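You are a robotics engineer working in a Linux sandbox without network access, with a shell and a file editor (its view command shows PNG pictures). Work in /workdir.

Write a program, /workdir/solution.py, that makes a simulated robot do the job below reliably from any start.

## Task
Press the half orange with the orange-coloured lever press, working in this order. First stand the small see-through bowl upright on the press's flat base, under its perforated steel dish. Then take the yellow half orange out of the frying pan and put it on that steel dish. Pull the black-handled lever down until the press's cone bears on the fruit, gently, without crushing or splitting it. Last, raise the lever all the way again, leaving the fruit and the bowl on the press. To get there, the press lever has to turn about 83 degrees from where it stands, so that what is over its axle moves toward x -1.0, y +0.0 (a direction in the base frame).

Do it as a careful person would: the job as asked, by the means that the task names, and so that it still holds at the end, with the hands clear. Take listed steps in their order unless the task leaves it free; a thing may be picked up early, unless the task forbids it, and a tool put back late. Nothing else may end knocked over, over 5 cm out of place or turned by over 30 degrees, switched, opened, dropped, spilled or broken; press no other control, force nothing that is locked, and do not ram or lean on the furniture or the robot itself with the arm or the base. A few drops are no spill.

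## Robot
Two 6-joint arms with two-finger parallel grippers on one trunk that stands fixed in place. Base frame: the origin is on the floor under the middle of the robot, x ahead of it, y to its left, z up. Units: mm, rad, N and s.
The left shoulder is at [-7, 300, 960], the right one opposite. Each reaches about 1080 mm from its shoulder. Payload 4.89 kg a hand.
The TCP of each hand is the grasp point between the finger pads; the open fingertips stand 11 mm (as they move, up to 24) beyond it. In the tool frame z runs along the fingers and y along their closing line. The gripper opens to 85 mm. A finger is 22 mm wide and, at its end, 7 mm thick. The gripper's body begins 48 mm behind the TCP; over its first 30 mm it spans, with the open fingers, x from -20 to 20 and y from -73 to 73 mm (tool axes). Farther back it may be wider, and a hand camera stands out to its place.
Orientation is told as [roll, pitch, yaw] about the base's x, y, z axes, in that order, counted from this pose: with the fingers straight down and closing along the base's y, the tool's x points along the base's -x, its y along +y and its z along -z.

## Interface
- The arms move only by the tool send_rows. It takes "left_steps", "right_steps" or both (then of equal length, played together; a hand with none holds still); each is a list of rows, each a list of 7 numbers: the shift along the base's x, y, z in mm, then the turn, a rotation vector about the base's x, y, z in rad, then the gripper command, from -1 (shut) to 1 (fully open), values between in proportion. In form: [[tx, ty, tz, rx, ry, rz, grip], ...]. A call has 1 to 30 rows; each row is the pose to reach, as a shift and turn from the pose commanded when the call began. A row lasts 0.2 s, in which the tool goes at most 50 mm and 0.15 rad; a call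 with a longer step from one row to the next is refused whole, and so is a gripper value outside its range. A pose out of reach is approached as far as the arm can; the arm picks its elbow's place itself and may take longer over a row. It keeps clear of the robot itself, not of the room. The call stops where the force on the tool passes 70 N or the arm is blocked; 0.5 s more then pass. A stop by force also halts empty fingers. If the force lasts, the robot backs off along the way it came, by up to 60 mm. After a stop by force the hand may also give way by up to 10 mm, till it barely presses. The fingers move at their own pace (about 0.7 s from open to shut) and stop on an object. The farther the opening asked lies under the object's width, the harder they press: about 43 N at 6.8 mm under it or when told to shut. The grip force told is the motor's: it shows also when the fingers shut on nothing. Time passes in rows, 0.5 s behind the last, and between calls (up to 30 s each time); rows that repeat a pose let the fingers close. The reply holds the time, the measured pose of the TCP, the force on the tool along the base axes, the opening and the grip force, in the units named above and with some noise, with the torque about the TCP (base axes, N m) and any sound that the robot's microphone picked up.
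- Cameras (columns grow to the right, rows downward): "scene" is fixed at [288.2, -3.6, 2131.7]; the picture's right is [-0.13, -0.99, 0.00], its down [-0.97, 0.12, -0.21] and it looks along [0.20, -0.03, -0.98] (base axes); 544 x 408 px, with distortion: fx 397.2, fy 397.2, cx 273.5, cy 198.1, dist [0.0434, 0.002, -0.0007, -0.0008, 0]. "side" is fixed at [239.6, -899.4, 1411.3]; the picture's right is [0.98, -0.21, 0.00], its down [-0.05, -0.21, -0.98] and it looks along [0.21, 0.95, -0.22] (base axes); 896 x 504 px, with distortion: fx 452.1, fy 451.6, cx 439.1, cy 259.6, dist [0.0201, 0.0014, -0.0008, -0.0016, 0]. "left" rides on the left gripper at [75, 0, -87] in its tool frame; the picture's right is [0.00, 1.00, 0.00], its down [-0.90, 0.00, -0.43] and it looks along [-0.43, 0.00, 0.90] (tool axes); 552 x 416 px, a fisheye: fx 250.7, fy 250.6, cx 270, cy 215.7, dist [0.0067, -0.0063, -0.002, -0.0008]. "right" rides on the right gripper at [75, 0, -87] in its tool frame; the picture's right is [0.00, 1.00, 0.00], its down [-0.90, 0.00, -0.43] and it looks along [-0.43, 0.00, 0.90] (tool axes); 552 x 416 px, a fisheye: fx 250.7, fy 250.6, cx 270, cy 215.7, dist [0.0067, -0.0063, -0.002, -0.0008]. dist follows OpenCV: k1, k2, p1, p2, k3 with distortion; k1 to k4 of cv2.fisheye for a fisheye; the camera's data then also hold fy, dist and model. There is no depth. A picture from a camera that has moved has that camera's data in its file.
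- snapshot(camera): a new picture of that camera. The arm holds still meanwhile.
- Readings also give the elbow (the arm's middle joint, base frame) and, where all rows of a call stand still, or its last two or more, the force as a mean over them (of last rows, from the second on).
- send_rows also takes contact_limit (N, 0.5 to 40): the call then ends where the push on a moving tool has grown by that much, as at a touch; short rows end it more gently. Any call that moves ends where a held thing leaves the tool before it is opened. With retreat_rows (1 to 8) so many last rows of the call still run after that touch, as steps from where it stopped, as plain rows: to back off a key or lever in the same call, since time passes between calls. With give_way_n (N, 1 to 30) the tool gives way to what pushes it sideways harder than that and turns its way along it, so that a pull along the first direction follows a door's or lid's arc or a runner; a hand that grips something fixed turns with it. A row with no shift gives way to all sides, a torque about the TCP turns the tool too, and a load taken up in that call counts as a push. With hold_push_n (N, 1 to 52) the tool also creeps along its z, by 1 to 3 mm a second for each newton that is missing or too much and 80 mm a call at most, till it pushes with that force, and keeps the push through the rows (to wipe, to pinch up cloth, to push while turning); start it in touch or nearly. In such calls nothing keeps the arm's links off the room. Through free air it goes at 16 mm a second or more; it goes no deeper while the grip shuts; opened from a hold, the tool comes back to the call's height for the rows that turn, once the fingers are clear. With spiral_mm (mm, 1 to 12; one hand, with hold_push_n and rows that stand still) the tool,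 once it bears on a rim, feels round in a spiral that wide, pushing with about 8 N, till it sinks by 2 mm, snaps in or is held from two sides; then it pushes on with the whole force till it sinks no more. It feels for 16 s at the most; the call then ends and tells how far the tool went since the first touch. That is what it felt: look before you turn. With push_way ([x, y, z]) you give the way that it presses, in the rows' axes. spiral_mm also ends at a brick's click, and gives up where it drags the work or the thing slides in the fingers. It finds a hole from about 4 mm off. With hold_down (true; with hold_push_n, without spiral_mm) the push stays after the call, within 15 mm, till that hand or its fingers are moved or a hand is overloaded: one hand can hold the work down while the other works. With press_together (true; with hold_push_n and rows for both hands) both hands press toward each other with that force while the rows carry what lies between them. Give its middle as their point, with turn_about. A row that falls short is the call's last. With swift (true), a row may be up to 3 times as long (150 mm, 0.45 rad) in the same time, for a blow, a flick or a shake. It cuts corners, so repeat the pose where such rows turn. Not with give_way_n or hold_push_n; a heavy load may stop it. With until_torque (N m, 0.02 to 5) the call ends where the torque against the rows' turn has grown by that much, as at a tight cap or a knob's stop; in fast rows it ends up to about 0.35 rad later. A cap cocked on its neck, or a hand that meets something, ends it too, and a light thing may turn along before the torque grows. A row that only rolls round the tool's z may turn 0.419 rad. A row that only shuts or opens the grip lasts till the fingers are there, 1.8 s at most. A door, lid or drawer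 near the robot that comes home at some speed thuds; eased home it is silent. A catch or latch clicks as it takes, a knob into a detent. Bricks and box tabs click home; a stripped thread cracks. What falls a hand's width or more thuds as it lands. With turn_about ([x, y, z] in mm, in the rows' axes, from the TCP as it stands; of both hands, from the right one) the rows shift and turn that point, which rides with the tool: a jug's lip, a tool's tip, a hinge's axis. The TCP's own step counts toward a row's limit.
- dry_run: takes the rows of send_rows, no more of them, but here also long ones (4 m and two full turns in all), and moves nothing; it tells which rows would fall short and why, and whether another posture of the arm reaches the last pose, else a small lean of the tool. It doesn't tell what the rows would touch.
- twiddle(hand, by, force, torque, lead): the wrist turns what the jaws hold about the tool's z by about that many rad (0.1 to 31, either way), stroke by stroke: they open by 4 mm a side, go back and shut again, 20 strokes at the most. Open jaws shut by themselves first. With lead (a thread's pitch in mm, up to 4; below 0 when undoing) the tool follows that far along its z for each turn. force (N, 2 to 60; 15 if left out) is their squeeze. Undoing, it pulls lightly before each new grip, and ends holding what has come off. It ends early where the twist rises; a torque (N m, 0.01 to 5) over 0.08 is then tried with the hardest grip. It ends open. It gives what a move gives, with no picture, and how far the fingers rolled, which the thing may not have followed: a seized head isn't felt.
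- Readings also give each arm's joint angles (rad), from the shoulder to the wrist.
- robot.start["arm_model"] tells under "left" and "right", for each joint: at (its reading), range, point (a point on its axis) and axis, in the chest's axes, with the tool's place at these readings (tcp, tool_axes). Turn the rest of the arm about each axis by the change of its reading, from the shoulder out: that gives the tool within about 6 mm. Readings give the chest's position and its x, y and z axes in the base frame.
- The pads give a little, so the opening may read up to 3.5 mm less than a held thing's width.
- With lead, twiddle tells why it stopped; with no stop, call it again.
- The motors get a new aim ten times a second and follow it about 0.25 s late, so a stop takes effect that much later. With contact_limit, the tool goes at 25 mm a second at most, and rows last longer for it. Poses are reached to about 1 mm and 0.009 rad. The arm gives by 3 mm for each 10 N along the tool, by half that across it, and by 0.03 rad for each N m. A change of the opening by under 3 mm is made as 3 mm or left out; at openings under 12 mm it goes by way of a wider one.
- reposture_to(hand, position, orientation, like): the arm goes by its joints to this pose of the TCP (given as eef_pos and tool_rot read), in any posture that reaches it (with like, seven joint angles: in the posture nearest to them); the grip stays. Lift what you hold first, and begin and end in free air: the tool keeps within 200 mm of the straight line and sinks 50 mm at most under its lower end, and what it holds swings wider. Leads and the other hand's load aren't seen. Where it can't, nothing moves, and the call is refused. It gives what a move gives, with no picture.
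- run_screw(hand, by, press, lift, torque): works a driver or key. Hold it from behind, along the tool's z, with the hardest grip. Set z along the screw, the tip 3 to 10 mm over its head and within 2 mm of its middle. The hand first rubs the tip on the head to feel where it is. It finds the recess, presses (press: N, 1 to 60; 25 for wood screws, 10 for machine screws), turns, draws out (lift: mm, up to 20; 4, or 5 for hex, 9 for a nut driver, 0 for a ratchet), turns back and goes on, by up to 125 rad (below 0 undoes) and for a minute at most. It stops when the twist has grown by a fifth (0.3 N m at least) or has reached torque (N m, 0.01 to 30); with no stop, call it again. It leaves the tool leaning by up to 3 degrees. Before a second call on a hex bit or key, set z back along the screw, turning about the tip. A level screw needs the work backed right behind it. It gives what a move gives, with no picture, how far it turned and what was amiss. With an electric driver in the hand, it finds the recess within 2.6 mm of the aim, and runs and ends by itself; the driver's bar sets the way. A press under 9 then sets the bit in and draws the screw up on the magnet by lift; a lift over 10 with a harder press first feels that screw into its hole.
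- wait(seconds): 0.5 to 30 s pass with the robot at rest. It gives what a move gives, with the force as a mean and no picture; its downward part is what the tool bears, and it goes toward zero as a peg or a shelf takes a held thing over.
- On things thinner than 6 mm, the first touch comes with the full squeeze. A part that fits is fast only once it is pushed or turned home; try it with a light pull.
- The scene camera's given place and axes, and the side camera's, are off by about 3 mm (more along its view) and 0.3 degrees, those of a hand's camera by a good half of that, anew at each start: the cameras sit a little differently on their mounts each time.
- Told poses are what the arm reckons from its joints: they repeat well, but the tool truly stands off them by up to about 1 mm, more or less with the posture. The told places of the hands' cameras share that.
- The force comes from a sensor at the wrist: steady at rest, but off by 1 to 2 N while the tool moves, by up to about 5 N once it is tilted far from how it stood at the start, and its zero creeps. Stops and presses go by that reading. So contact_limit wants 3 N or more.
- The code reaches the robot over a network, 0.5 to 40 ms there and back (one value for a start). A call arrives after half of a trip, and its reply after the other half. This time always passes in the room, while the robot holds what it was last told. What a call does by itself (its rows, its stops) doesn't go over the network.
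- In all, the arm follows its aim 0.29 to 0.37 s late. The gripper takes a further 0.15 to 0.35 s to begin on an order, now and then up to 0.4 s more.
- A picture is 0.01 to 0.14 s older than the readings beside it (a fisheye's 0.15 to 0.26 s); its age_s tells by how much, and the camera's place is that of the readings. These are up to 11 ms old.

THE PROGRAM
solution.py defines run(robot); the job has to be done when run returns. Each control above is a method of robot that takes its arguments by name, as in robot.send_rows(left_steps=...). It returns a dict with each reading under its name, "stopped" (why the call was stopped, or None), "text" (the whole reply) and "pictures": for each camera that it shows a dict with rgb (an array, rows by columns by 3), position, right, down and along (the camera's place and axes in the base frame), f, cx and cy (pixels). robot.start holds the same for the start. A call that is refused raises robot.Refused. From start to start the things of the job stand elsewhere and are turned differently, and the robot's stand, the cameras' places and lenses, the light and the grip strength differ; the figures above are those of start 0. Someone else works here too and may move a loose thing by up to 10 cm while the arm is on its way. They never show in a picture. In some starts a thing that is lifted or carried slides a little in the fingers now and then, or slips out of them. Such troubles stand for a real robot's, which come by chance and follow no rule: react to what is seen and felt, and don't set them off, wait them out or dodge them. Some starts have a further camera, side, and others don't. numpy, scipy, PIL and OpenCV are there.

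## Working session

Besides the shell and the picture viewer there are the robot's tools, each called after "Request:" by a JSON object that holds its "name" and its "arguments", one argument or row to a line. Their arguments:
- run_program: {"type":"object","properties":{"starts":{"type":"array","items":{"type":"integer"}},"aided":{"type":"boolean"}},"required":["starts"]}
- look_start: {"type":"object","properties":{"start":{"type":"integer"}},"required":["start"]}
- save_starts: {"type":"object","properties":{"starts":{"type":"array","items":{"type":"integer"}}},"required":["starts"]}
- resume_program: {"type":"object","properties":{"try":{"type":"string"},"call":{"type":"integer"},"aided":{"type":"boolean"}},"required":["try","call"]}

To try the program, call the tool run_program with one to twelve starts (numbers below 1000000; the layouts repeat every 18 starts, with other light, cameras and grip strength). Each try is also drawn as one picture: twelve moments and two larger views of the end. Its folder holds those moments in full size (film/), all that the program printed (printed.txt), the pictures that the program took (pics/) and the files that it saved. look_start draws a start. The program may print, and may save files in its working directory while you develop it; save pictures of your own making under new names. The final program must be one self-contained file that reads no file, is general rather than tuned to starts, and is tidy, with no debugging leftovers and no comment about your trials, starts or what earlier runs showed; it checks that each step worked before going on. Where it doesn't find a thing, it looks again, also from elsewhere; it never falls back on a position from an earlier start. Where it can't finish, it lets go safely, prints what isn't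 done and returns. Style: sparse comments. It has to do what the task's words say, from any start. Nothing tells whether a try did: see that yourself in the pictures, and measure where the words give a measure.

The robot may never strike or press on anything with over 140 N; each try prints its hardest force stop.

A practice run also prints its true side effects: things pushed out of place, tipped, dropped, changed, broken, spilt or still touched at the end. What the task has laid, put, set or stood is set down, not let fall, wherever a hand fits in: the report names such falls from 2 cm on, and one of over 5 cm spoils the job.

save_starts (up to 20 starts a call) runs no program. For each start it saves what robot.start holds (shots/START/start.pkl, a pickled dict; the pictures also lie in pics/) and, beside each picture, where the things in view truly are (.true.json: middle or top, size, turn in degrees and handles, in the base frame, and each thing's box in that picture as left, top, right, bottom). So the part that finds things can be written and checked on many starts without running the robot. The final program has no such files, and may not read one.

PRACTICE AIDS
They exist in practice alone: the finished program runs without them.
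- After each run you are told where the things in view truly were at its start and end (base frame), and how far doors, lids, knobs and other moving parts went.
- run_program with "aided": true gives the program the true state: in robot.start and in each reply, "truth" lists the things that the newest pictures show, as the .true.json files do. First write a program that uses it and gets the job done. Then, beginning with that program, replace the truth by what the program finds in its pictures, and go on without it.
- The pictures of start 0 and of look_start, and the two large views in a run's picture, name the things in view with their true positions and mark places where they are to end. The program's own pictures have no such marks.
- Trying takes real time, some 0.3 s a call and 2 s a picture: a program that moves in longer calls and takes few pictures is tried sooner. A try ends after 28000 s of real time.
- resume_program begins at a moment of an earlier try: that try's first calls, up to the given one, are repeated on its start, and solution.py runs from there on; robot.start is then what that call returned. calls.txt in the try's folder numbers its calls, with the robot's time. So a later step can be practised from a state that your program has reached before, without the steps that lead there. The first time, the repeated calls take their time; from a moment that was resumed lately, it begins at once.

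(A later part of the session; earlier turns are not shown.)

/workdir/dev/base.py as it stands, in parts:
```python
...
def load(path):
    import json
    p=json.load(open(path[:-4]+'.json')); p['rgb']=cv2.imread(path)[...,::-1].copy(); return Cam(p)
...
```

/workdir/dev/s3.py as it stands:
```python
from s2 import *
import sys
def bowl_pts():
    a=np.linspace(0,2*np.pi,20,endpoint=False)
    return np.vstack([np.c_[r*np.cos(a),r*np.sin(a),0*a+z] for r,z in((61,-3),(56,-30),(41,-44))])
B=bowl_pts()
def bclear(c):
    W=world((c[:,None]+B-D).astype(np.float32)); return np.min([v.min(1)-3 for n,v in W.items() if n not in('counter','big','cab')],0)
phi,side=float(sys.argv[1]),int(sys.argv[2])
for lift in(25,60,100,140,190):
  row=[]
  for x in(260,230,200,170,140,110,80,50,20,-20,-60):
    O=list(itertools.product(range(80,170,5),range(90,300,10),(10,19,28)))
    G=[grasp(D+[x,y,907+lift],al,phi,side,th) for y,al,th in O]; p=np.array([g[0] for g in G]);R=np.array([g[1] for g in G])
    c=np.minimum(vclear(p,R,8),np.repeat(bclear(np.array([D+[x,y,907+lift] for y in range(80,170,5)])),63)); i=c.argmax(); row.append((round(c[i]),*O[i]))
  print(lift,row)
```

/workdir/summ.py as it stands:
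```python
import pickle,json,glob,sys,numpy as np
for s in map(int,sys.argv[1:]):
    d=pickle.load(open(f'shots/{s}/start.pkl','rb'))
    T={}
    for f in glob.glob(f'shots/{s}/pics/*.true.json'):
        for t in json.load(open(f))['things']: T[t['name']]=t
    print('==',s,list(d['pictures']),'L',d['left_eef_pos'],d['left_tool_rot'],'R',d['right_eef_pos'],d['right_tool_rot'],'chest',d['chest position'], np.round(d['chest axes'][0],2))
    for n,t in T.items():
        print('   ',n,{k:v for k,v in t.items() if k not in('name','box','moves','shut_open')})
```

View /workdir/start0/pics/000_side.png

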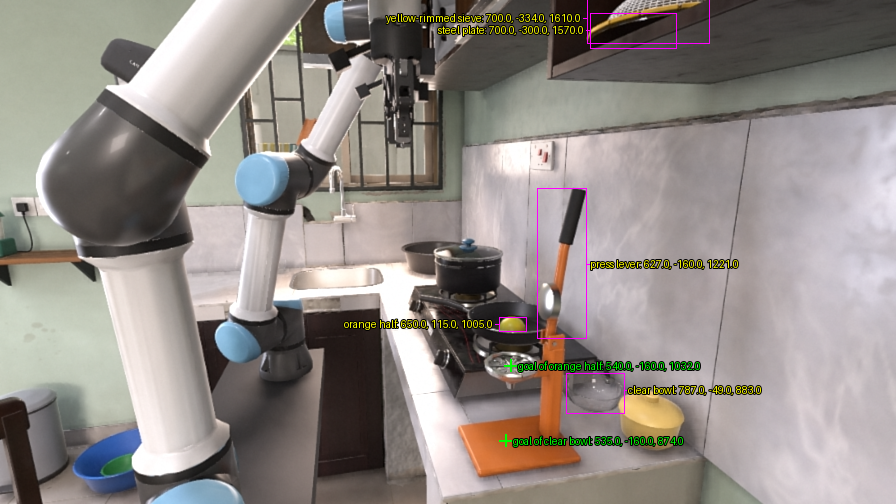

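```bash
cd /workdir; ls shots/0/pics runs/007_start0 runs/007_start0/pics | head -80; cat sheet.py; python3 sheet.py v/a.jpg 4 0.7 shots/{0,1,2,3,4,5}/pics/*{right,left}.png; python3 summ.py $(seq 0 17) | grep -E "==|bowl|dish"
```

```text
runs/007_start0:
calls.txt
film
film.png
pics
printed.txt
solution.py

runs/007_start0/pics:
000_left.json
000_left.png
000_right.json
000_right.png
000_scene.json
000_scene.png
000_side.json
000_side.png
003_left.json
003_left.png
010_left.json
010_left.png
012_left.json
012_left.png
014_left.json
014_left.png
017_left.json
017_left.png
019_left.json
019_left.png
022_left.json
022_left.png
026_left.json
026_left.png
033_left.json
033_left.png
035_left.json
035_left.png
037_left.json
037_left.png
040_left.json
040_left.png
042_left.json
042_left.png
045_left.json
045_left.png
049_left.json
049_left.png
056_left.json
056_left.png
058_left.json
058_left.png
060_left.json
060_left.png
063_left.json
063_left.png
065_left.json
065_left.png
068_left.json
068_left.png
072_left.json
072_left.png
079_left.json
079_left.png
081_left.json
081_left.png
083_left.json
083_left.png
086_left.json
086_left.png
088_left.json
088_left.png
091_left.json
091_left.png
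095_left.json
095_left.png
102_left.json
102_left.png
104_left.json
104_left.png
106_left.json
import cv2,sys,glob,numpy as np,os
# sheet.py out cols scale files...
out,c,sc=sys.argv[1],int(sys.argv[2]),float(sys.argv[3]); ims=[]
for f in sys.argv[4:]:
    im=cv2.imread(f); im=cv2.resize(im,(int(552*sc),int(416*sc)),interpolation=cv2.INTER_AREA if sc<1 else cv2.INTER_CUBIC)
    cv2.putText(im,f.split('/')[1][:14]+' '+os.path.basename(f)[:-4],(3,14),0,0.45,(0,255,255),1); ims.append(im)
while len(ims)%c: ims.append(ims[0]*0)
cv2.imwrite(out,np.vstack([np.hstack(ims[i:i+c]) for i in range(0,len(ims),c)]),[1,92])
== 0 ['scene', 'right', 'left', 'side'] L [377.2, 88.6, 1447.5] [0.002, 0.0, -0.002] R [331.2, -202.4, 1447.2] [0.0, 0.0, 0.0] chest [0.0, -0.1, 959.8] [1. 0. 0.]
    clear bowl {'centre': [787.0, -49.0, 883.0], 'size': [128.0, 125.0, 47.0], 'yaw': 98.0, 'tilt': 0, 'foot_top_z': [860.0, 907.0]}
    press dish {'top': [540.0, -160.0, 1032.0], 'size': [80.0, 80.0], 'yaw': -90.0}
== 1 ['scene', 'right', 'left', 'side'] L [364.1, 133.3, 1447.8] [0.0, 0.0, 0.0] R [351.1, -165.4, 1447.7] [0.0, -0.002, 0.0] chest [0.0, 0.1, 960.1] [1. 0. 0.]
    clear bowl {'centre': [823.0, -5.0, 883.0], 'size': [128.0, 125.0, 47.0], 'yaw': -175.0, 'tilt': 0, 'foot_top_z': [860.0, 907.0]}
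    press dish {'top': [590.0, -110.0, 1032.0], 'size': [80.0, 80.0], 'yaw': -90.0}
== 2 ['scene', 'right', 'left', 'side'] L [374.1, 104.5, 1447.9] [0.0, -0.002, 0.0] R [338.6, -189.9, 1447.4] [0.0, 0.0, 0.0] chest [0.1, -0.0, 960.0] [1. 0. 0.]
    clear bowl {'centre': [827.0, -51.0, 884.0], 'size': [128.0, 125.0, 47.0], 'yaw': 12.0, 'tilt': 1, 'foot_top_z': [860.0, 908.0]}
    press dish {'top': [590.0, -160.0, 1032.0], 'size': [80.0, 80.0], 'yaw': -90.0}
== 3 ['scene', 'right', 'left', 'side'] L [364.8, 132.9, 1447.8] [0.0, 0.0, 0.0] R [325.7, -210.4, 1447.5] [0.0, 0.0, 0.0] chest [0.0, 0.0, 960.0] [1. 0. 0.]
    clear bowl {'centre': [763.0, -4.0, 883.0], 'size': [128.0, 125.0, 47.0], 'yaw': 2.0, 'tilt': 0, 'foot_top_z': [860.0, 907.0]}
    press dish {'top': [540.0, -110.0, 1032.0], 'size': [80.0, 80.0], 'yaw': -90.0}
== 4 ['scene', 'right', 'left', 'side'] L [373.9, 103.2, 1447.6] [0.0, 0.0, 0.0] R [339.9, -187.8, 1447.9] [-0.002, -0.004, 0.0] chest [-0.1, -0.0, 960.0] [1. 0. 0.]
    clear bowl {'centre': [775.0, -1.0, 883.0], 'size': [128.0, 125.0, 47.0], 'yaw': 1.0, 'tilt': 0, 'foot_top_z': [860.0, 907.0]}
    press dish {'top': [490.0, -110.0, 1032.0], 'size': [80.0, 80.0], 'yaw': -90.0}
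== 5 ['scene', 'right', 'left', 'side'] L [377.7, 88.3, 1447.4] [0.0, 0.0, 0.0] R [337.5, -191.5, 1447.3] [0.0, 0.0, 0.0] chest [-0.0, 0.0, 959.9] [1. 0. 0.]
    clear bowl {'centre': [774.0, 1.0, 883.0], 'size': [128.0, 125.0, 47.0], 'yaw': 102.0, 'tilt': 0, 'foot_top_z': [860.0, 907.0]}
    press dish {'top': [490.0, -110.0, 1032.0], 'size': [80.0, 80.0], 'yaw': -90.0}
== 6 ['scene', 'right', 'left', 'side'] L [377.3, 89.9, 1447.7] [0.0, 0.0, 0.0] R [341.3, -183.9, 1448.1] [0.002, -0.002, 0.0] chest [0.1, -0.1, 960.0] [1. 0. 0.]
    clear bowl {'centre': [782.0, -1.0, 883.0], 'size': [128.0, 125.0, 47.0], 'yaw': -175.0, 'tilt': 0, 'foot_top_z': [860.0, 907.0]}
    press dish {'top': [540.0, -110.0, 1032.0], 'size': [80.0, 80.0], 'yaw': -90.0}
== 7 ['scene', 'right', 'left', 'side'] L [512.9, 281.8, 1229.2] [0.0, 0.0, 0.0] R [290.3, -257.5, 1472.1] [0.0, -0.002, 0.0] chest [-0.1, 0.0, 960.0] [1. 0. 0.]
    clear bowl {'centre': [771.0, -104.0, 883.0], 'size': [128.0, 125.0, 47.0], 'yaw': 98.0, 'tilt': 0, 'foot_top_z': [860.0, 907.0]}
    press dish {'top': [540.0, -210.0, 1032.0], 'size': [80.0, 80.0], 'yaw': -90.0}
== 8 ['scene', 'right', 'left', 'side'] L [367.8, 124.2, 1447.2] [0.0, 0.0, 0.0] R [318.0, -222.5, 1447.7] [0.0, 0.0, 0.0] chest [-0.0, -0.1, 960.0] [1. 0. 0.]
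    clear bowl {'centre': [719.0, -5.0, 883.0], 'size': [128.0, 125.0, 47.0], 'yaw': -7.0, 'tilt': 0, 'foot_top_z': [860.0, 907.0]}
    press dish {'top': [490.0, -110.0, 1032.0], 'size': [80.0, 80.0], 'yaw': -90.0}
== 9 ['scene', 'right', 'left', 'side'] L [383.3, 61.6, 1447.8] [0.0, 0.0, 0.002] R [311.6, -230.6, 1447.8] [0.002, -0.001, -0.001] chest [0.0, -0.1, 960.0] [1. 0. 0.]
    clear bowl {'centre': [798.0, -55.0, 883.0], 'size': [128.0, 125.0, 47.0], 'yaw': 83.0, 'tilt': 0, 'foot_top_z': [860.0, 907.0]}
    press dish {'top': [590.0, -160.0, 1032.0], 'size': [80.0, 80.0], 'yaw': -90.0}
== 10 ['scene', 'right', 'left', 'side'] L [382.0, 67.9, 1447.2] [0.0, 0.0, -0.002] R [321.4, -217.7, 1447.4] [0.0, 0.0, 0.0] chest [0.2, -0.0, 960.0] [1. 0. 0.]
    clear bowl {'centre': [727.0, -53.0, 883.0], 'size': [128.0, 125.0, 47.0], 'yaw': 163.0, 'tilt': 0, 'foot_top_z': [860.0, 907.0]}
    press dish {'top': [490.0, -160.0, 1032.0], 'size': [80.0, 80.0], 'yaw': -90.0}
== 11 ['scene', 'right', 'left', 'side'] L [380.0, 78.5, 1447.4] [0.002, 0.002, 0.0] R [328.2, -207.0, 1447.5] [0.0, 0.0, 0.0] chest [-0.2, -0.0, 959.9] [1. 0. 0.]
    clear bowl {'centre': [729.0, -63.0, 883.0], 'size': [128.0, 125.0, 47.0], 'yaw': -179.0, 'tilt': 0, 'foot_top_z': [860.0, 907.0]}
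    press dish {'top': [490.0, -160.0, 1032.0], 'size': [80.0, 80.0], 'yaw': -90.0}
== 12 ['scene', 'right', 'left', 'side'] L [512.4, 282.2, 1229.5] [0.0, 0.0, 0.0] R [294.0, -252.8, 1447.5] [0.0, 0.0, 0.002] chest [0.1, -0.1, 959.8] [1. 0. 0.]
    clear bowl {'centre': [805.0, -122.0, 883.0], 'size': [128.0, 125.0, 47.0], 'yaw': 0.0, 'tilt': 0, 'foot_top_z': [860.0, 907.0]}
    press dish {'top': [540.0, -210.0, 1032.0], 'size': [80.0, 80.0], 'yaw': -90.0}
== 13 ['scene', 'right', 'left', 'side'] L [380.8, 76.8, 1446.7] [0.0, 0.002, 0.0] R [318.2, -221.7, 1447.4] [0.0, 0.0, 0.0] chest [0.0, 0.1, 959.9] [1. 0. 0.]
    clear bowl {'centre': [855.0, -72.0, 883.0], 'size': [128.0, 125.0, 47.0], 'yaw': 0.0, 'tilt': 0, 'foot_top_z': [860.0, 907.0]}
    press dish {'top': [590.0, -160.0, 1032.0], 'size': [80.0, 80.0], 'yaw': -90.0}
== 14 ['scene', 'right', 'left', 'side'] L [374.1, 102.9, 1447.4] [0.0, 0.0, 0.0] R [337.8, -190.3, 1447.8] [0.0, -0.003, 0.0] chest [-0.1, 0.0, 960.0] [1. 0. 0.]
    clear bowl {'centre': [805.0, -72.0, 883.0], 'size': [128.0, 125.0, 47.0], 'yaw': 0.0, 'tilt': 0, 'foot_top_z': [860.0, 907.0]}
    press dish {'top': [540.0, -160.0, 1032.0], 'size': [80.0, 80.0], 'yaw': -90.0}
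== 15 ['scene', 'right', 'left', 'side'] L [373.5, 105.3, 1447.8] [0.0, -0.002, 0.0] R [337.7, -190.2, 1448.1] [0.003, -0.003, 0.005] chest [-0.0, -0.1, 959.9] [1. 0. 0.]
    clear bowl {'centre': [905.0, -72.0, 883.0], 'size': [128.0, 125.0, 47.0], 'yaw': 0.0, 'tilt': 0, 'foot_top_z': [860.0, 907.0]}
    press dish {'top': [640.0, -160.0, 1032.0], 'size': [80.0, 80.0], 'yaw': -90.0}
== 16 ['scene', 'right', 'left', 'side'] L [381.2, 72.7, 1446.9] [0.002, 0.0, 0.003] R [306.1, -238.2, 1447.8] [0.0, 0.0, 0.0] chest [-0.1, 0.2, 960.0] [1. 0. 0.]
    clear bowl {'centre': [905.0, -72.0, 883.0], 'size': [128.0, 125.0, 47.0], 'yaw': 0.0, 'tilt': 0, 'foot_top_z': [860.0, 907.0]}
    press dish {'top': [640.0, -160.0, 1032.0], 'size': [80.0, 80.0], 'yaw': -90.0}
== 17 ['scene', 'right', 'left', 'side'] L [373.4, 103.8, 1448.3] [0.0, -0.002, -0.004] R [316.1, -225.2, 1447.5] [0.0, 0.0, 0.0] chest [-0.1, 0.2, 959.9] [1. 0. 0.]
    clear bowl {'centre': [905.0, -72.0, 883.0], 'size': [128.0, 125.0, 47.0], 'yaw': 0.0, 'tilt': 0, 'foot_top_z': [860.0, 907.0]}
    press dish {'top': [640.0, -160.0, 1032.0], 'size': [80.0, 80.0], 'yaw': -90.0}
```

View /workdir/v/a.jpg

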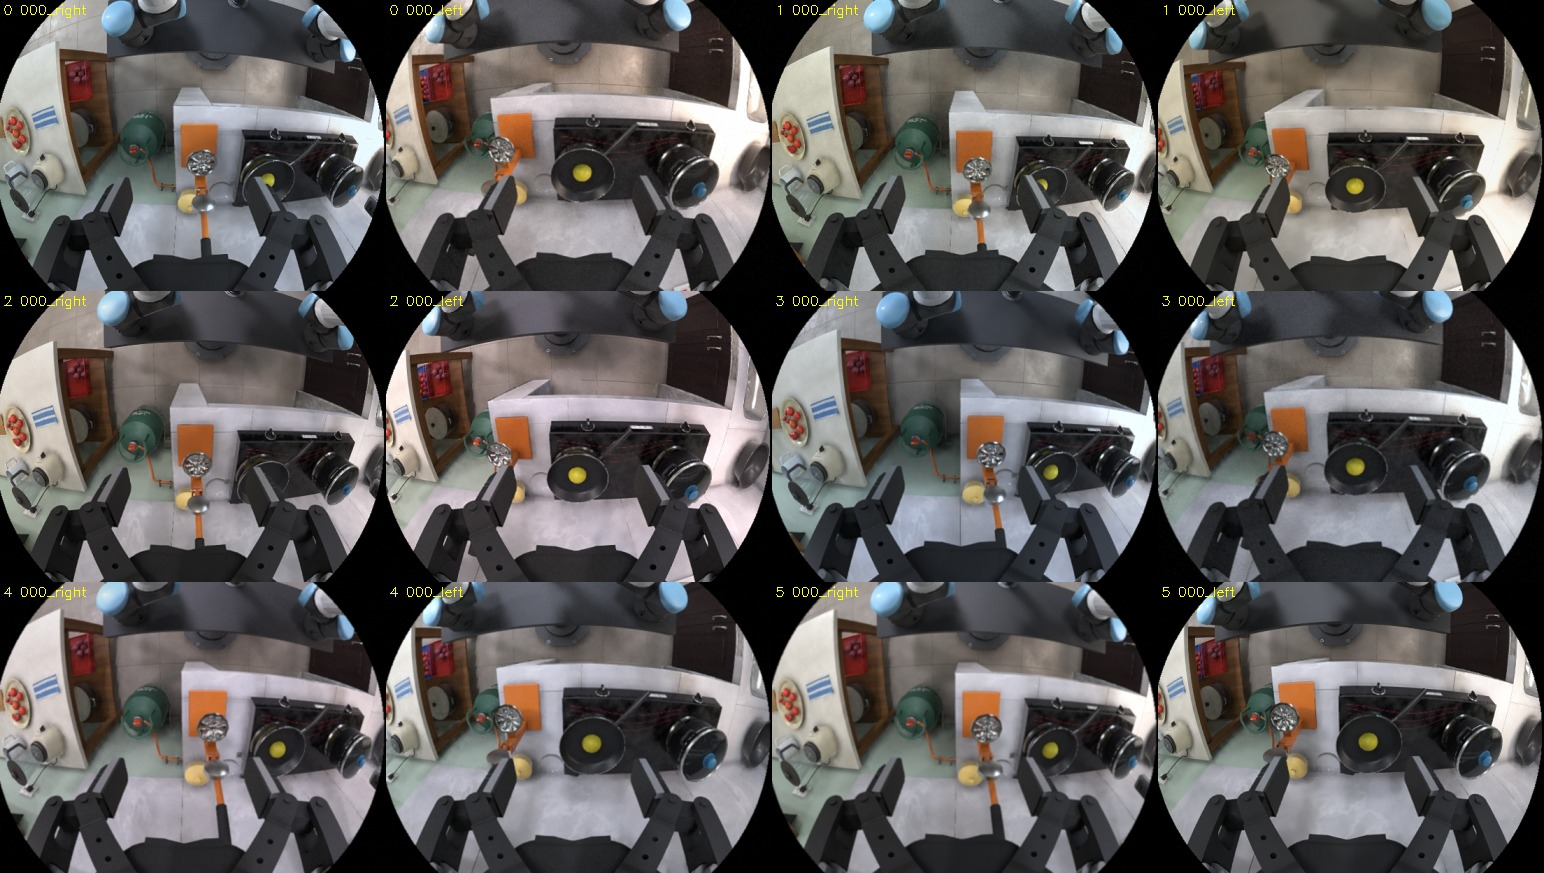

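```bash
cd /workdir; python3 -c "
import pickle,numpy as np
d=pickle.load(open('shots/0/start.pkl','rb'))
for h in ('left','right'):
  m=d['arm_model'][h]; print({k:np.round(v,2).tolist() for k,v in m.items() if k in('range','at')}, list(m))
print([k for k in d]); print({k:v for k,v in d['pictures']['left'].items() if k!='rgb'})
"; grep -E "^(L|U|end)" runs/006_start4/printed.txt | cut -c1-200; tail -12 runs/006_start4/printed.txt | cut -c1-300; cd dev; python3 s3.py -10 1
```

```text
{'at': [0.51, 0.27, 0.0, 0.35, 0.62, 1.57, 0.51], 'range': [[-2.97, 2.97], [-1.66, 1.95], [0.0, 0.0], [0.03, 2.86], [-1.15, 4.76], [-2.97, 2.97], [-3.05, 3.05]]} ['at', 'range', 'point', 'axis', 'slides', 'tcp', 'tool_axes']
{'at': [0.28, -0.06, 0.0, 0.74, 0.68, 1.57, 0.28], 'range': [[-2.97, 2.97], [-1.66, 1.95], [0.0, 0.0], [0.03, 2.86], [-1.15, 4.76], [-2.97, 2.97], [-3.05, 3.05]]} ['at', 'range', 'point', 'axis', 'slides', 'tcp', 'tool_axes']
['stopped', 'text', 'clock', 'left_eef_pos', 'left_tool_rot', 'left_contact_force', 'left_wrist_torque', 'left_width', 'left_gripper_force', 'left_joint angles', 'left_elbow', 'right_eef_pos', 'right_tool_rot', 'right_contact_force', 'right_wrist_torque', 'right_width', 'right_gripper_force', 'right_joint angles', 'right_elbow', 'chest position', 'chest axes', 'pictures', 'arm_model']
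{'position': array([ 301.9,   88.5, 1535.1]), 'right': array([0.0021, 1.    , 0.0025]), 'down': array([ 0.9023, -0.003 ,  0.4311]), 'along': array([ 0.4311,  0.0013, -0.9023]), 'f': 250.7, 'cx': 270.0, 'cy': 215.7, 'fy': 250.6, 'dist': array([ 0.0067, -0.0063, -0.002 , -0.0008]), 'model': 'fisheye', 'age_s': 0.217}
STOP left ): the force on the tool changed
0 0 0 (z1004.8 w71.2 f0.4 Fz0.5 o989 t0) (z1005.9 w71.2 f0.1 Fz-0.0 o989 t0) (z1008.0 w60.8 f39.6 Fz3.5 o989 t0) (z1016.8 w60.8 f38.7 Fz-1.4 o998 t0) (z1016.7 w60.8 f38.6 Fz-1.3 o998 t0) (z1016.7 w60.8 f38.5 Fz-1.3 o998 t0)
STOP left ): the force on the tool changed
0 62 2 (z1004.9 w71.2 f0.0 Fz0.5 o989 t0) (z1007.9 w71.2 f0.0 Fz-0.3 o989 t0) (z1009.1 w63.6 f3.9 Fz0.7 o989 t0) (z1018.3 w63.6 f3.3 Fz-1.5 o998 t0) (z1018.2 w63.6 f3.1 Fz-1.1 o998 t0) (z1018.2 w63.6 f3.4 Fz-1.1 o998 t0)
STOP left ): the force on the tool changed
0 59 2 (z1004.6 w71.2 f0.1 Fz0.4 o989 t0) (z1007.9 w71.2 f0.1 Fz-0.6 o989 t0) (z1008.3 w62.3 f10.4 Fz-0.1 o989 t0) (z1018.6 w62.3 f10.3 Fz-1.1 o999 t0) (z1018.6 w62.3 f10.2 Fz-1.2 o999 t0) (z1018.6 w62.3 f9.9 Fz-1.2 o999 t0)
STOP left ): the force on the tool changed
0 0 2 (z1005.1 w71.2 f0.1 Fz0.1 o989 t0) (z1008.3 w71.2 f0.0 Fz-0.5 o989 t0) (z1009.1 w60.4 f36.7 Fz1.5 o989 t0) (z1018.1 w60.4 f36.6 Fz-1.7 o998 t0) (z1018.0 w60.4 f36.2 Fz-1.7 o998 t0) (z1018.0 w60.4 f35.9 Fz-1.7 o998 t0)
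STOP left ): the force on the tool changed
0.17 61 0 (z1006.7 w71.2 f0.4 Fz0.6 o989 t0) (z1007.5 w71.2 f0.1 Fz-0.4 o989 t0) (z1008.9 w62.9 f6.3 Fz2.0 o989 t0) (z1019.3 w62.9 f5.4 Fz-1.7 o999 t0) (z1019.3 w62.9 f5.3 Fz-1.6 o999 t0) (z1019.2 w62.9 f5.2 Fz-1.6 o999 t0)
STOP left ): the force on the tool changed
0.6 61 0 (z1008.0 w71.2 f0.5 Fz1.0 o989 t0) (z1009.6 w71.2 f0.0 Fz0.3 o989 t0) (z1010.7 w60.8 f8.0 Fz1.8 o989 t0) (z1021.3 w60.8 f8.1 Fz-1.3 o1000 t0) (z1021.4 w60.8 f7.6 Fz-1.2 o1000 t0) (z1021.3 w60.8 f8.0 Fz-1.1 o1000 t0)
25 [(9, 95, 170, 10), (12, 95, 190, 10), (17, 90, 200, 10), (7, 100, 210, 10), (-3, 100, 180, 10), (-5, 90, 160, 28), (10, 95, 160, 28), (11, 90, 150, 10), (11, 80, 140, 10), (11, 80, 140, 10), (11, 80, 120, 10)]
60 [(16, 95, 180, 10), (19, 90, 190, 10), (17, 95, 200, 10), (7, 105, 210, 10), (8, 80, 170, 19), (12, 100, 180, 10), (14, 95, 170, 10), (17, 95, 160, 10), (22, 90, 140, 19), (25, 85, 130, 10), (32, 80, 120, 10)]
100 [(16, 80, 100, 19), (40, 85, 190, 10), (24, 100, 200, 10), (15, 90, 160, 28), (19, 90, 160, 28), (12, 90, 150, 10), (14, 95, 140, 10), (15, 100, 130, 10), (15, 110, 120, 10), (18, 120, 100, 10), (21, 115, 90, 10)]
140 [(16, 80, 100, 19), (41, 80, 100, 10), (33, 80, 90, 10), (23, 85, 150, 28), (19, 90, 140, 10), (13, 95, 130, 10), (12, 100, 120, 10), (8, 110, 110, 10), (9, 120, 100, 10), (21, 135, 90, 10), (41, 145, 90, 10)]
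190 [(16, 80, 100, 19), (46, 80, 100, 19), (54, 85, 130, 28), (40, 95, 90, 19), (28, 100, 90, 10), (23, 105, 90, 10), (24, 110, 90, 10), (27, 115, 90, 10), (30, 120, 90, 10), (39, 135, 90, 10), (55, 145, 90, 10)]
```

```bash
cd /workdir; ls runs/004_start0/pics/*.png runs/003_start14/pics/*.png runs/005_start0/pics/*.png | head -70 | xargs -n1 basename | tr '\n' ' '; for r in runs/*; do echo $r; head -3 $r/printed.txt | cut -c1-150; done
```

```text
000_left.png 000_right.png 000_scene.png 000_side.png 005_left.png 007_left.png 009_left.png 011_left.png 014_left.png 016_left.png 018_left.png 025_right.png 027_right.png 030_left.png 031_right.png 032_side.png 033_scene.png 035_left.png 037_left.png 040_left.png 042_left.png 000_left.png 000_right.png 000_scene.png 000_side.png 008_left.png 010_left.png 012_left.png 014_left.png 017_left.png 019_left.png 021_left.png 025_right.png 026_left.png 028_right.png 030_right.png 033_right.png 034_left.png 037_left.png 041_left.png 043_left.png 046_right.png 048_right.png 050_right.png 053_right.png 055_right.png 057_right.png 060_right.png 062_right.png 064_right.png 067_right.png 069_right.png 071_right.png 074_right.png 076_right.png 078_right.png 081_right.png 083_right.png 085_right.png 088_right.png 090_right.png 092_right.png 095_right.png 097_right.png 099_right.png 102_right.png 104_right.png 106_right.png 109_right.png 111_right.png runs/002_start0
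clock: 2.1
left_eef_pos: [377.2, 88.5, 1447.5]
left_tool_rot: [0.002, 0.0, -0.002]
runs/003_start14
a 7.2 [ 170.5  139.6 1120.2] w 50.3 0.1 F [-0.9, -0.3, 0.0] [0.05, -0.1, 0.03] bowl (array([265.,  88., 883.]), 0, [860.0, 907.0])
b 8.7 [173.  107.9 991.5] w 50.3 0.0 F [-0.4, -0.3, 0.3] [0.06, -0.02, 0.05] bowl (array([265.,  88., 883.]), 0, [860.0, 907.0])
c 9.8 [190.6  88.6 944.5] w 50.3 0.2 F [-0.1, -0.6, 0.1] [0.08, -0.01, 0.05] bowl (array([265.,  88., 883.]), 0, [860.0, 907.0])
runs/004_start0
a 11.6 [ 110.   275.  1100.4] w 85.1 0.1 F [0.6, 0.3, 0.3] [-0.03, 0.08, 0.01] or (array([ 110.,  275., 1005.]), 0, [989.0, 1022.0]) lev 95.0
b 12.7 [ 107.   275.2 1024.7] w 85.1 0.0 F [0.3, 0.0, 0.3] [-0.04, 0.03, 0.0] or (array([ 110.,  275., 1005.]), 0, [989.0, 1022.0]) lev 95.0
c 14.0 [ 106.7  274.4 1009.6] w 85.1 0.1 F [0.3, 0.4, 0.5] [-0.06, 0.07, 0.01] or (array([ 110.,  275., 1005.]), 0, [989.0, 1022.0]) lev 95.0
runs/005_start0
a 11.6 [ 110.1  275.5 1100. ] w 85.1 0.1 F [0.5, 0.2, 0.0] [-0.02, 0.07, 0.01] or [110.0, 275.0, 1005.0, 0] lev 95.0
b 12.7 [ 107.   274.8 1024.9] w 85.1 0.1 F [0.2, 0.1, 0.2] [-0.04, 0.01, 0.01] or [110.0, 275.0, 1005.0, 0] lev 95.0
c 14.1 [ 107.   275.2 1010. ] w 85.1 0.0 F [0.3, 0.5, 0.6] [-0.09, 0.07, 0.0] or [110.0, 275.0, 1005.0, 0] lev 95.0
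runs/006_start4
STOP left ): the force on the tool changed
0 62 0 (z1004.7 w71.2 f0.7 Fz0.7 o989 t0) (z1006.3 w71.2 f0.1 Fz-0.3 o989 t0) (z1006.8 w64.8 f7.7 Fz0.9 o989 t0) (z1018.4 w64.8 f7.2 Fz-1.2 o1001 t0) 
STOP left ): the force on the tool changed
runs/007_start0
STOP left ): the force on the tool changed
0 62 0 (z1004.9 w71.3 f0.3 Fz0.5 o989 t0) (z1005.9 w71.3 f0.1 Fz-0.5 o989 t0) (z1007.0 w64.4 f10.4 Fz1.8 o989 t0) (z1018.2 w64.4 f10.3 Fz-1.3 o1000 t0
STOP left ): the force on the tool changed
runs/008_start0
STOP left ): the force on the tool changed
w 21.9 [ 110.   275.1 1007. ] w 64.4 11.2 F [1.09, 0.24, 2.07] [-0.04, 0.08, 0.0] or [110.0, 275.0, 1005.0, 0] lev 95.0
d 23.5 [ 109.5  275.2 1068.8] w 64.4 10.1 F [-0.1, -0.1, -1.4] [-0.01, -0.02, -0.02] or [110.0, 275.0, 1067.0, 0] lev 95.0
```

```bash
cd /workdir; grep -E "^(L|U|end)" runs/008_start0/printed.txt | cut -c1-170; tail -12 runs/008_start0/printed.txt | cut -c1-400; python3 sheet.py v/a.jpg 3 1 runs/003_start14/pics/{005,007,009,016,018}_left.png runs/008_start0/pics/$(ls runs/008_start0/pics | grep right.png | sed -n 3p)
```

```text
L80.0 50.8 [  47.6   -2.3 1304.9] w 34.0 0.2 F [-0.68, 2.29, 0.01] [-0.14, -0.02, 0.07] or [0.0, 0.0, 1048.0, 0] lev 81.4
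L65.0 53.5 [ -10.8   -3.  1290.8] w 34.0 0.1 F [-1.32, 2.53, 0.4] [-0.06, -0.01, 0.14] or [0.0, 0.0, 1048.0, 0] lev 66.3
L50.0 56.1 [ -62.6   -2.9 1260.3] w 34.0 0.5 F [-1.35, 2.72, 0.11] [-0.02, 0.05, -0.01] or [0.0, 0.0, 1048.0, 0] lev 49.4
L35.0 58.6 [-105.6   -2.4 1218.9] w 34.0 1.1 F [-1.43, 2.7, -0.2] [0.02, 0.1, -0.05] or [0.0, 0.0, 1048.0, 0] lev 34.4
L20.0 61.1 [-135.9   -2.6 1167.5] w 34.0 0.8 F [-1.83, 2.93, -0.12] [0.11, 0.17, -0.01] or [0.0, 0.0, 1048.0, 0] lev 19.3
L17.0 63.6 [-139.4   -3.1 1156.1] w 34.0 0.9 F [-1.9, 2.84, 0.54] [0.18, 0.18, -0.03] or [0.0, 0.0, 1048.0, 0] lev 16.4
L16.5 65.4 [-140.6   -2.8 1154.3] w 34.0 0.6 F [-0.72, 2.68, -0.13] [0.16, 0.13, -0.02] or [0.0, 0.0, 1048.0, 0] lev 15.9
L16.0 66.9 [-141.4   -2.3 1152.2] w 34.4 1.5 F [-1.86, 1.72, -0.47] [0.12, 0.19, -0.02] or [0.0, 0.0, 1048.0, 0] lev 15.3
L15.5 68.4 [-141.6   -2.4 1151.1] w 34.0 0.9 F [-1.73, 2.96, 0.42] [0.19, 0.16, -0.02] or [0.0, 0.0, 1048.0, 0] lev 15.1
L15.0 70.1 [-142.6   -2.9 1148.2] w 34.0 0.8 F [-1.4, 3.27, 0.48] [0.19, 0.17, -0.05] or [0.0, 0.0, 1048.0, 0] lev 14.3
L14.5 71.7 [-142.9   -3.1 1147.1] w 34.0 0.5 F [-1.42, 2.97, 0.29] [0.18, 0.14, -0.08] or [0.0, 0.0, 1048.0, 0] lev 14.0
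L14.0 73.4 [-144.    -3.  1144.7] w 34.0 1.4 F [-0.94, 2.53, 0.49] [0.2, 0.16, -0.06] or [0.0, 0.0, 1048.0, 0] lev 13.3
L13.5 74.9 [-144.2   -2.  1143.1] w 34.0 0.7 F [-1.66, 2.2, -0.01] [0.18, 0.15, -0.04] or [0.0, 0.0, 1048.0, 0] lev 13.0
L13.0 76.6 [-144.5   -3.1 1141.3] w 34.0 0.8 F [-1.29, 3.6, -0.03] [0.22, 0.16, -0.02] or [0.0, 0.0, 1048.0, 0] lev 12.5
L12.5 78.3 [-145.7   -3.  1138.9] w 34.0 0.8 F [-1.03, 3.11, -0.17] [0.22, 0.16, 0.01] or [0.0, 0.0, 1048.0, 0] lev 11.8
L12.0 79.9 [-146.    -2.3 1137.7] w 34.0 0.9 F [-1.66, 2.54, 0.02] [0.17, 0.16, -0.04] or [0.0, 0.0, 1048.0, 0] lev 11.5
L11.5 81.6 [-146.6   -2.3 1134.8] w 34.0 1.0 F [-1.04, 3.24, -0.11] [0.14, 0.15, -0.07] or [0.0, 0.0, 1048.0, 0] lev 10.8
L11.0 83.1 [-146.6   -3.3 1133.6] w 34.0 0.3 F [-1.14, 3.52, 0.92] [0.22, 0.16, -0.03] or [0.0, 0.0, 1048.0, 0] lev 10.5
L10.5 84.9 [-147.7   -2.1 1131.7] w 34.0 0.0 F [-0.77, 3.36, 1.5] [0.23, 0.17, -0.02] or [0.0, 0.0, 1048.0, 0] lev 10.2
L10.0 86.6 [-147.5   -3.2 1129.6] w 34.0 0.0 F [-0.95, 3.22, 1.17] [0.19, 0.12, 0.0] or [0.0, 0.0, 1048.0, 0] lev 10.2
L9.5 88.3 [-148.4   -2.8 1127.5] w 34.0 0.2 F [-0.89, 3.39, 1.28] [0.19, 0.14, -0.01] or [0.0, 0.0, 1048.0, 0] lev 10.2
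L9.0 89.8 [-148.2   -2.8 1125.7] w 34.0 0.2 F [-0.76, 3.35, 1.5] [0.22, 0.17, -0.05] or [0.0, 0.0, 1048.0, 0] lev 10.2
L8.5 91.6 [-149.5   -2.2 1124.4] w 34.4 1.7 F [0.69, 3.32, 4.08] [0.19, 0.17, -0.01] or [0.0, 0.0, 1048.0, 0] lev 9.9
L8.0 93.3 [-149.7   -2.2 1122.9] w 34.4 1.9 F [-1.2, 3.11, 6.84] [0.21, 0.2, -0.01] or [0.0, 0.0, 1048.0, 0] lev 9.6
L7.5 95.0 [-150.    -2.6 1121. ] w 34.7 3.9 F [-0.45, 5.44, 10.42] [0.24, 0.26, -0.02] or [0.0, 0.0, 1048.0, 0] lev 9.1
L7.0 96.7 [-150.5   -2.7 1119. ] w 35.6 7.2 F [-0.06, 5.48, 15.85] [0.33, 0.33, -0.05] or [0.0, 0.0, 1047.0, 0] lev 8.7
L6.5 98.5 [-150.5   -2.5 1117.8] w 36.0 8.4 F [0.22, 5.27, 19.02] [0.31, 0.37, -0.03] or [-1.0, 0.0, 1047.0, 0] lev 8.4
L6.0 100.2 [-150.5   -2.8 1116.1] w 36.4 11.8 F [1.46, 4.5, 24.9] [0.33, 0.44, -0.07] or [-1.0, 0.0, 1047.0, 0] lev 8.1
U20 102.7 [-135.8   -3.6 1158.2] w 34.4 1.7 F [-1.11, 1.88, -2.2] [0.11, 0.13, 0.02] or [-1.0, 0.0, 1048.0, 0] lev 17.1
U35 105.5 [-105.1   -2.8 1219.2] w 34.4 1.0 F [-2.16, 1.73, -1.84] [0.03, 0.1, -0.03] or [-1.0, 0.0, 1048.0, 0] lev 34.5
U50 108.0 [ -62.6   -2.3 1261. ] w 34.0 1.4 F [-2.3, 1.32, -1.43] [-0.04, 0.06, 0.06] or [-1.0, 0.0, 1048.0, 0] lev 49.5
U65 110.5 [ -10.9   -2.9 1290.4] w 34.0 1.1 F [-2.95, 1.19, -0.48] [-0.07, 0.05, 0.17] or [-1.0, 0.0, 1048.0, 0] lev 64.4
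U80 113.0 [  47.1   -2.7 1305. ] w 34.0 0.3 F [-2.41, 1.86, -0.19] [-0.14, -0.02, 0.15] or [-1.0, 0.0, 1048.0, 0] lev 79.5
U95 115.6 [ 107.7   -2.6 1304. ] w 34.0 0.1 F [-2.47, 1.04, -0.25] [-0.14, -0.09, 0.23] or [-1.0, 0.0, 1048.0, 0] lev 94.7
U96 117.1 [ 109.6   -3.1 1304.5] w 34.4 1.8 F [-5.48, 2.25, -1.15] [-0.2, -0.07, 0.23] or [-1.0, 0.0, 1048.0, 0] lev 95.0
end 119.9 [  97.    86.9 1349.3] w 70.4 0.1 F [-1.9, 2.2, -0.3] [-0.19, -0.09, 0.24] or [-1.0, 0.0, 1048.0, 0] lev 95.0
end 123.4 [  97.    86.6 1349.5] w 70.4 0.1 F [-1.74, 2.01, -0.4] [-0.17, -0.07, 0.23] or [-1.0, 0.0, 1048.0, 0] lev 95.0
L7.0 96.7 [-150.5   -2.7 1119. ] w 35.6 7.2 F [-0.06, 5.48, 15.85] [0.33, 0.33, -0.05] or [0.0, 0.0, 1047.0, 0] lev 8.7
L6.5 98.5 [-150.5   -2.5 1117.8] w 36.0 8.4 F [0.22, 5.27, 19.02] [0.31, 0.37, -0.03] or [-1.0, 0.0, 1047.0, 0] lev 8.4
L6.0 100.2 [-150.5   -2.8 1116.1] w 36.4 11.8 F [1.46, 4.5, 24.9] [0.33, 0.44, -0.07] or [-1.0, 0.0, 1047.0, 0] lev 8.1
U20 102.7 [-135.8   -3.6 1158.2] w 34.4 1.7 F [-1.11, 1.88, -2.2] [0.11, 0.13, 0.02] or [-1.0, 0.0, 1048.0, 0] lev 17.1
U35 105.5 [-105.1   -2.8 1219.2] w 34.4 1.0 F [-2.16, 1.73, -1.84] [0.03, 0.1, -0.03] or [-1.0, 0.0, 1048.0, 0] lev 34.5
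U50 108.0 [ -62.6   -2.3 1261. ] w 34.0 1.4 F [-2.3, 1.32, -1.43] [-0.04, 0.06, 0.06] or [-1.0, 0.0, 1048.0, 0] lev 49.5
U65 110.5 [ -10.9   -2.9 1290.4] w 34.0 1.1 F [-2.95, 1.19, -0.48] [-0.07, 0.05, 0.17] or [-1.0, 0.0, 1048.0, 0] lev 64.4
U80 113.0 [  47.1   -2.7 1305. ] w 34.0 0.3 F [-2.41, 1.86, -0.19] [-0.14, -0.02, 0.15] or [-1.0, 0.0, 1048.0, 0] lev 79.5
U95 115.6 [ 107.7   -2.6 1304. ] w 34.0 0.1 F [-2.47, 1.04, -0.25] [-0.14, -0.09, 0.23] or [-1.0, 0.0, 1048.0, 0] lev 94.7
U96 117.1 [ 109.6   -3.1 1304.5] w 34.4 1.8 F [-5.48, 2.25, -1.15] [-0.2, -0.07, 0.23] or [-1.0, 0.0, 1048.0, 0] lev 95.0
end 119.9 [  97.    86.9 1349.3] w 70.4 0.1 F [-1.9, 2.2, -0.3] [-0.19, -0.09, 0.24] or [-1.0, 0.0, 1048.0, 0] lev 95.0
end 123.4 [  97.    86.6 1349.5] w 70.4 0.1 F [-1.74, 2.01, -0.4] [-0.17, -0.07, 0.23] or [-1.0, 0.0, 1048.0, 0] lev 95.0
```

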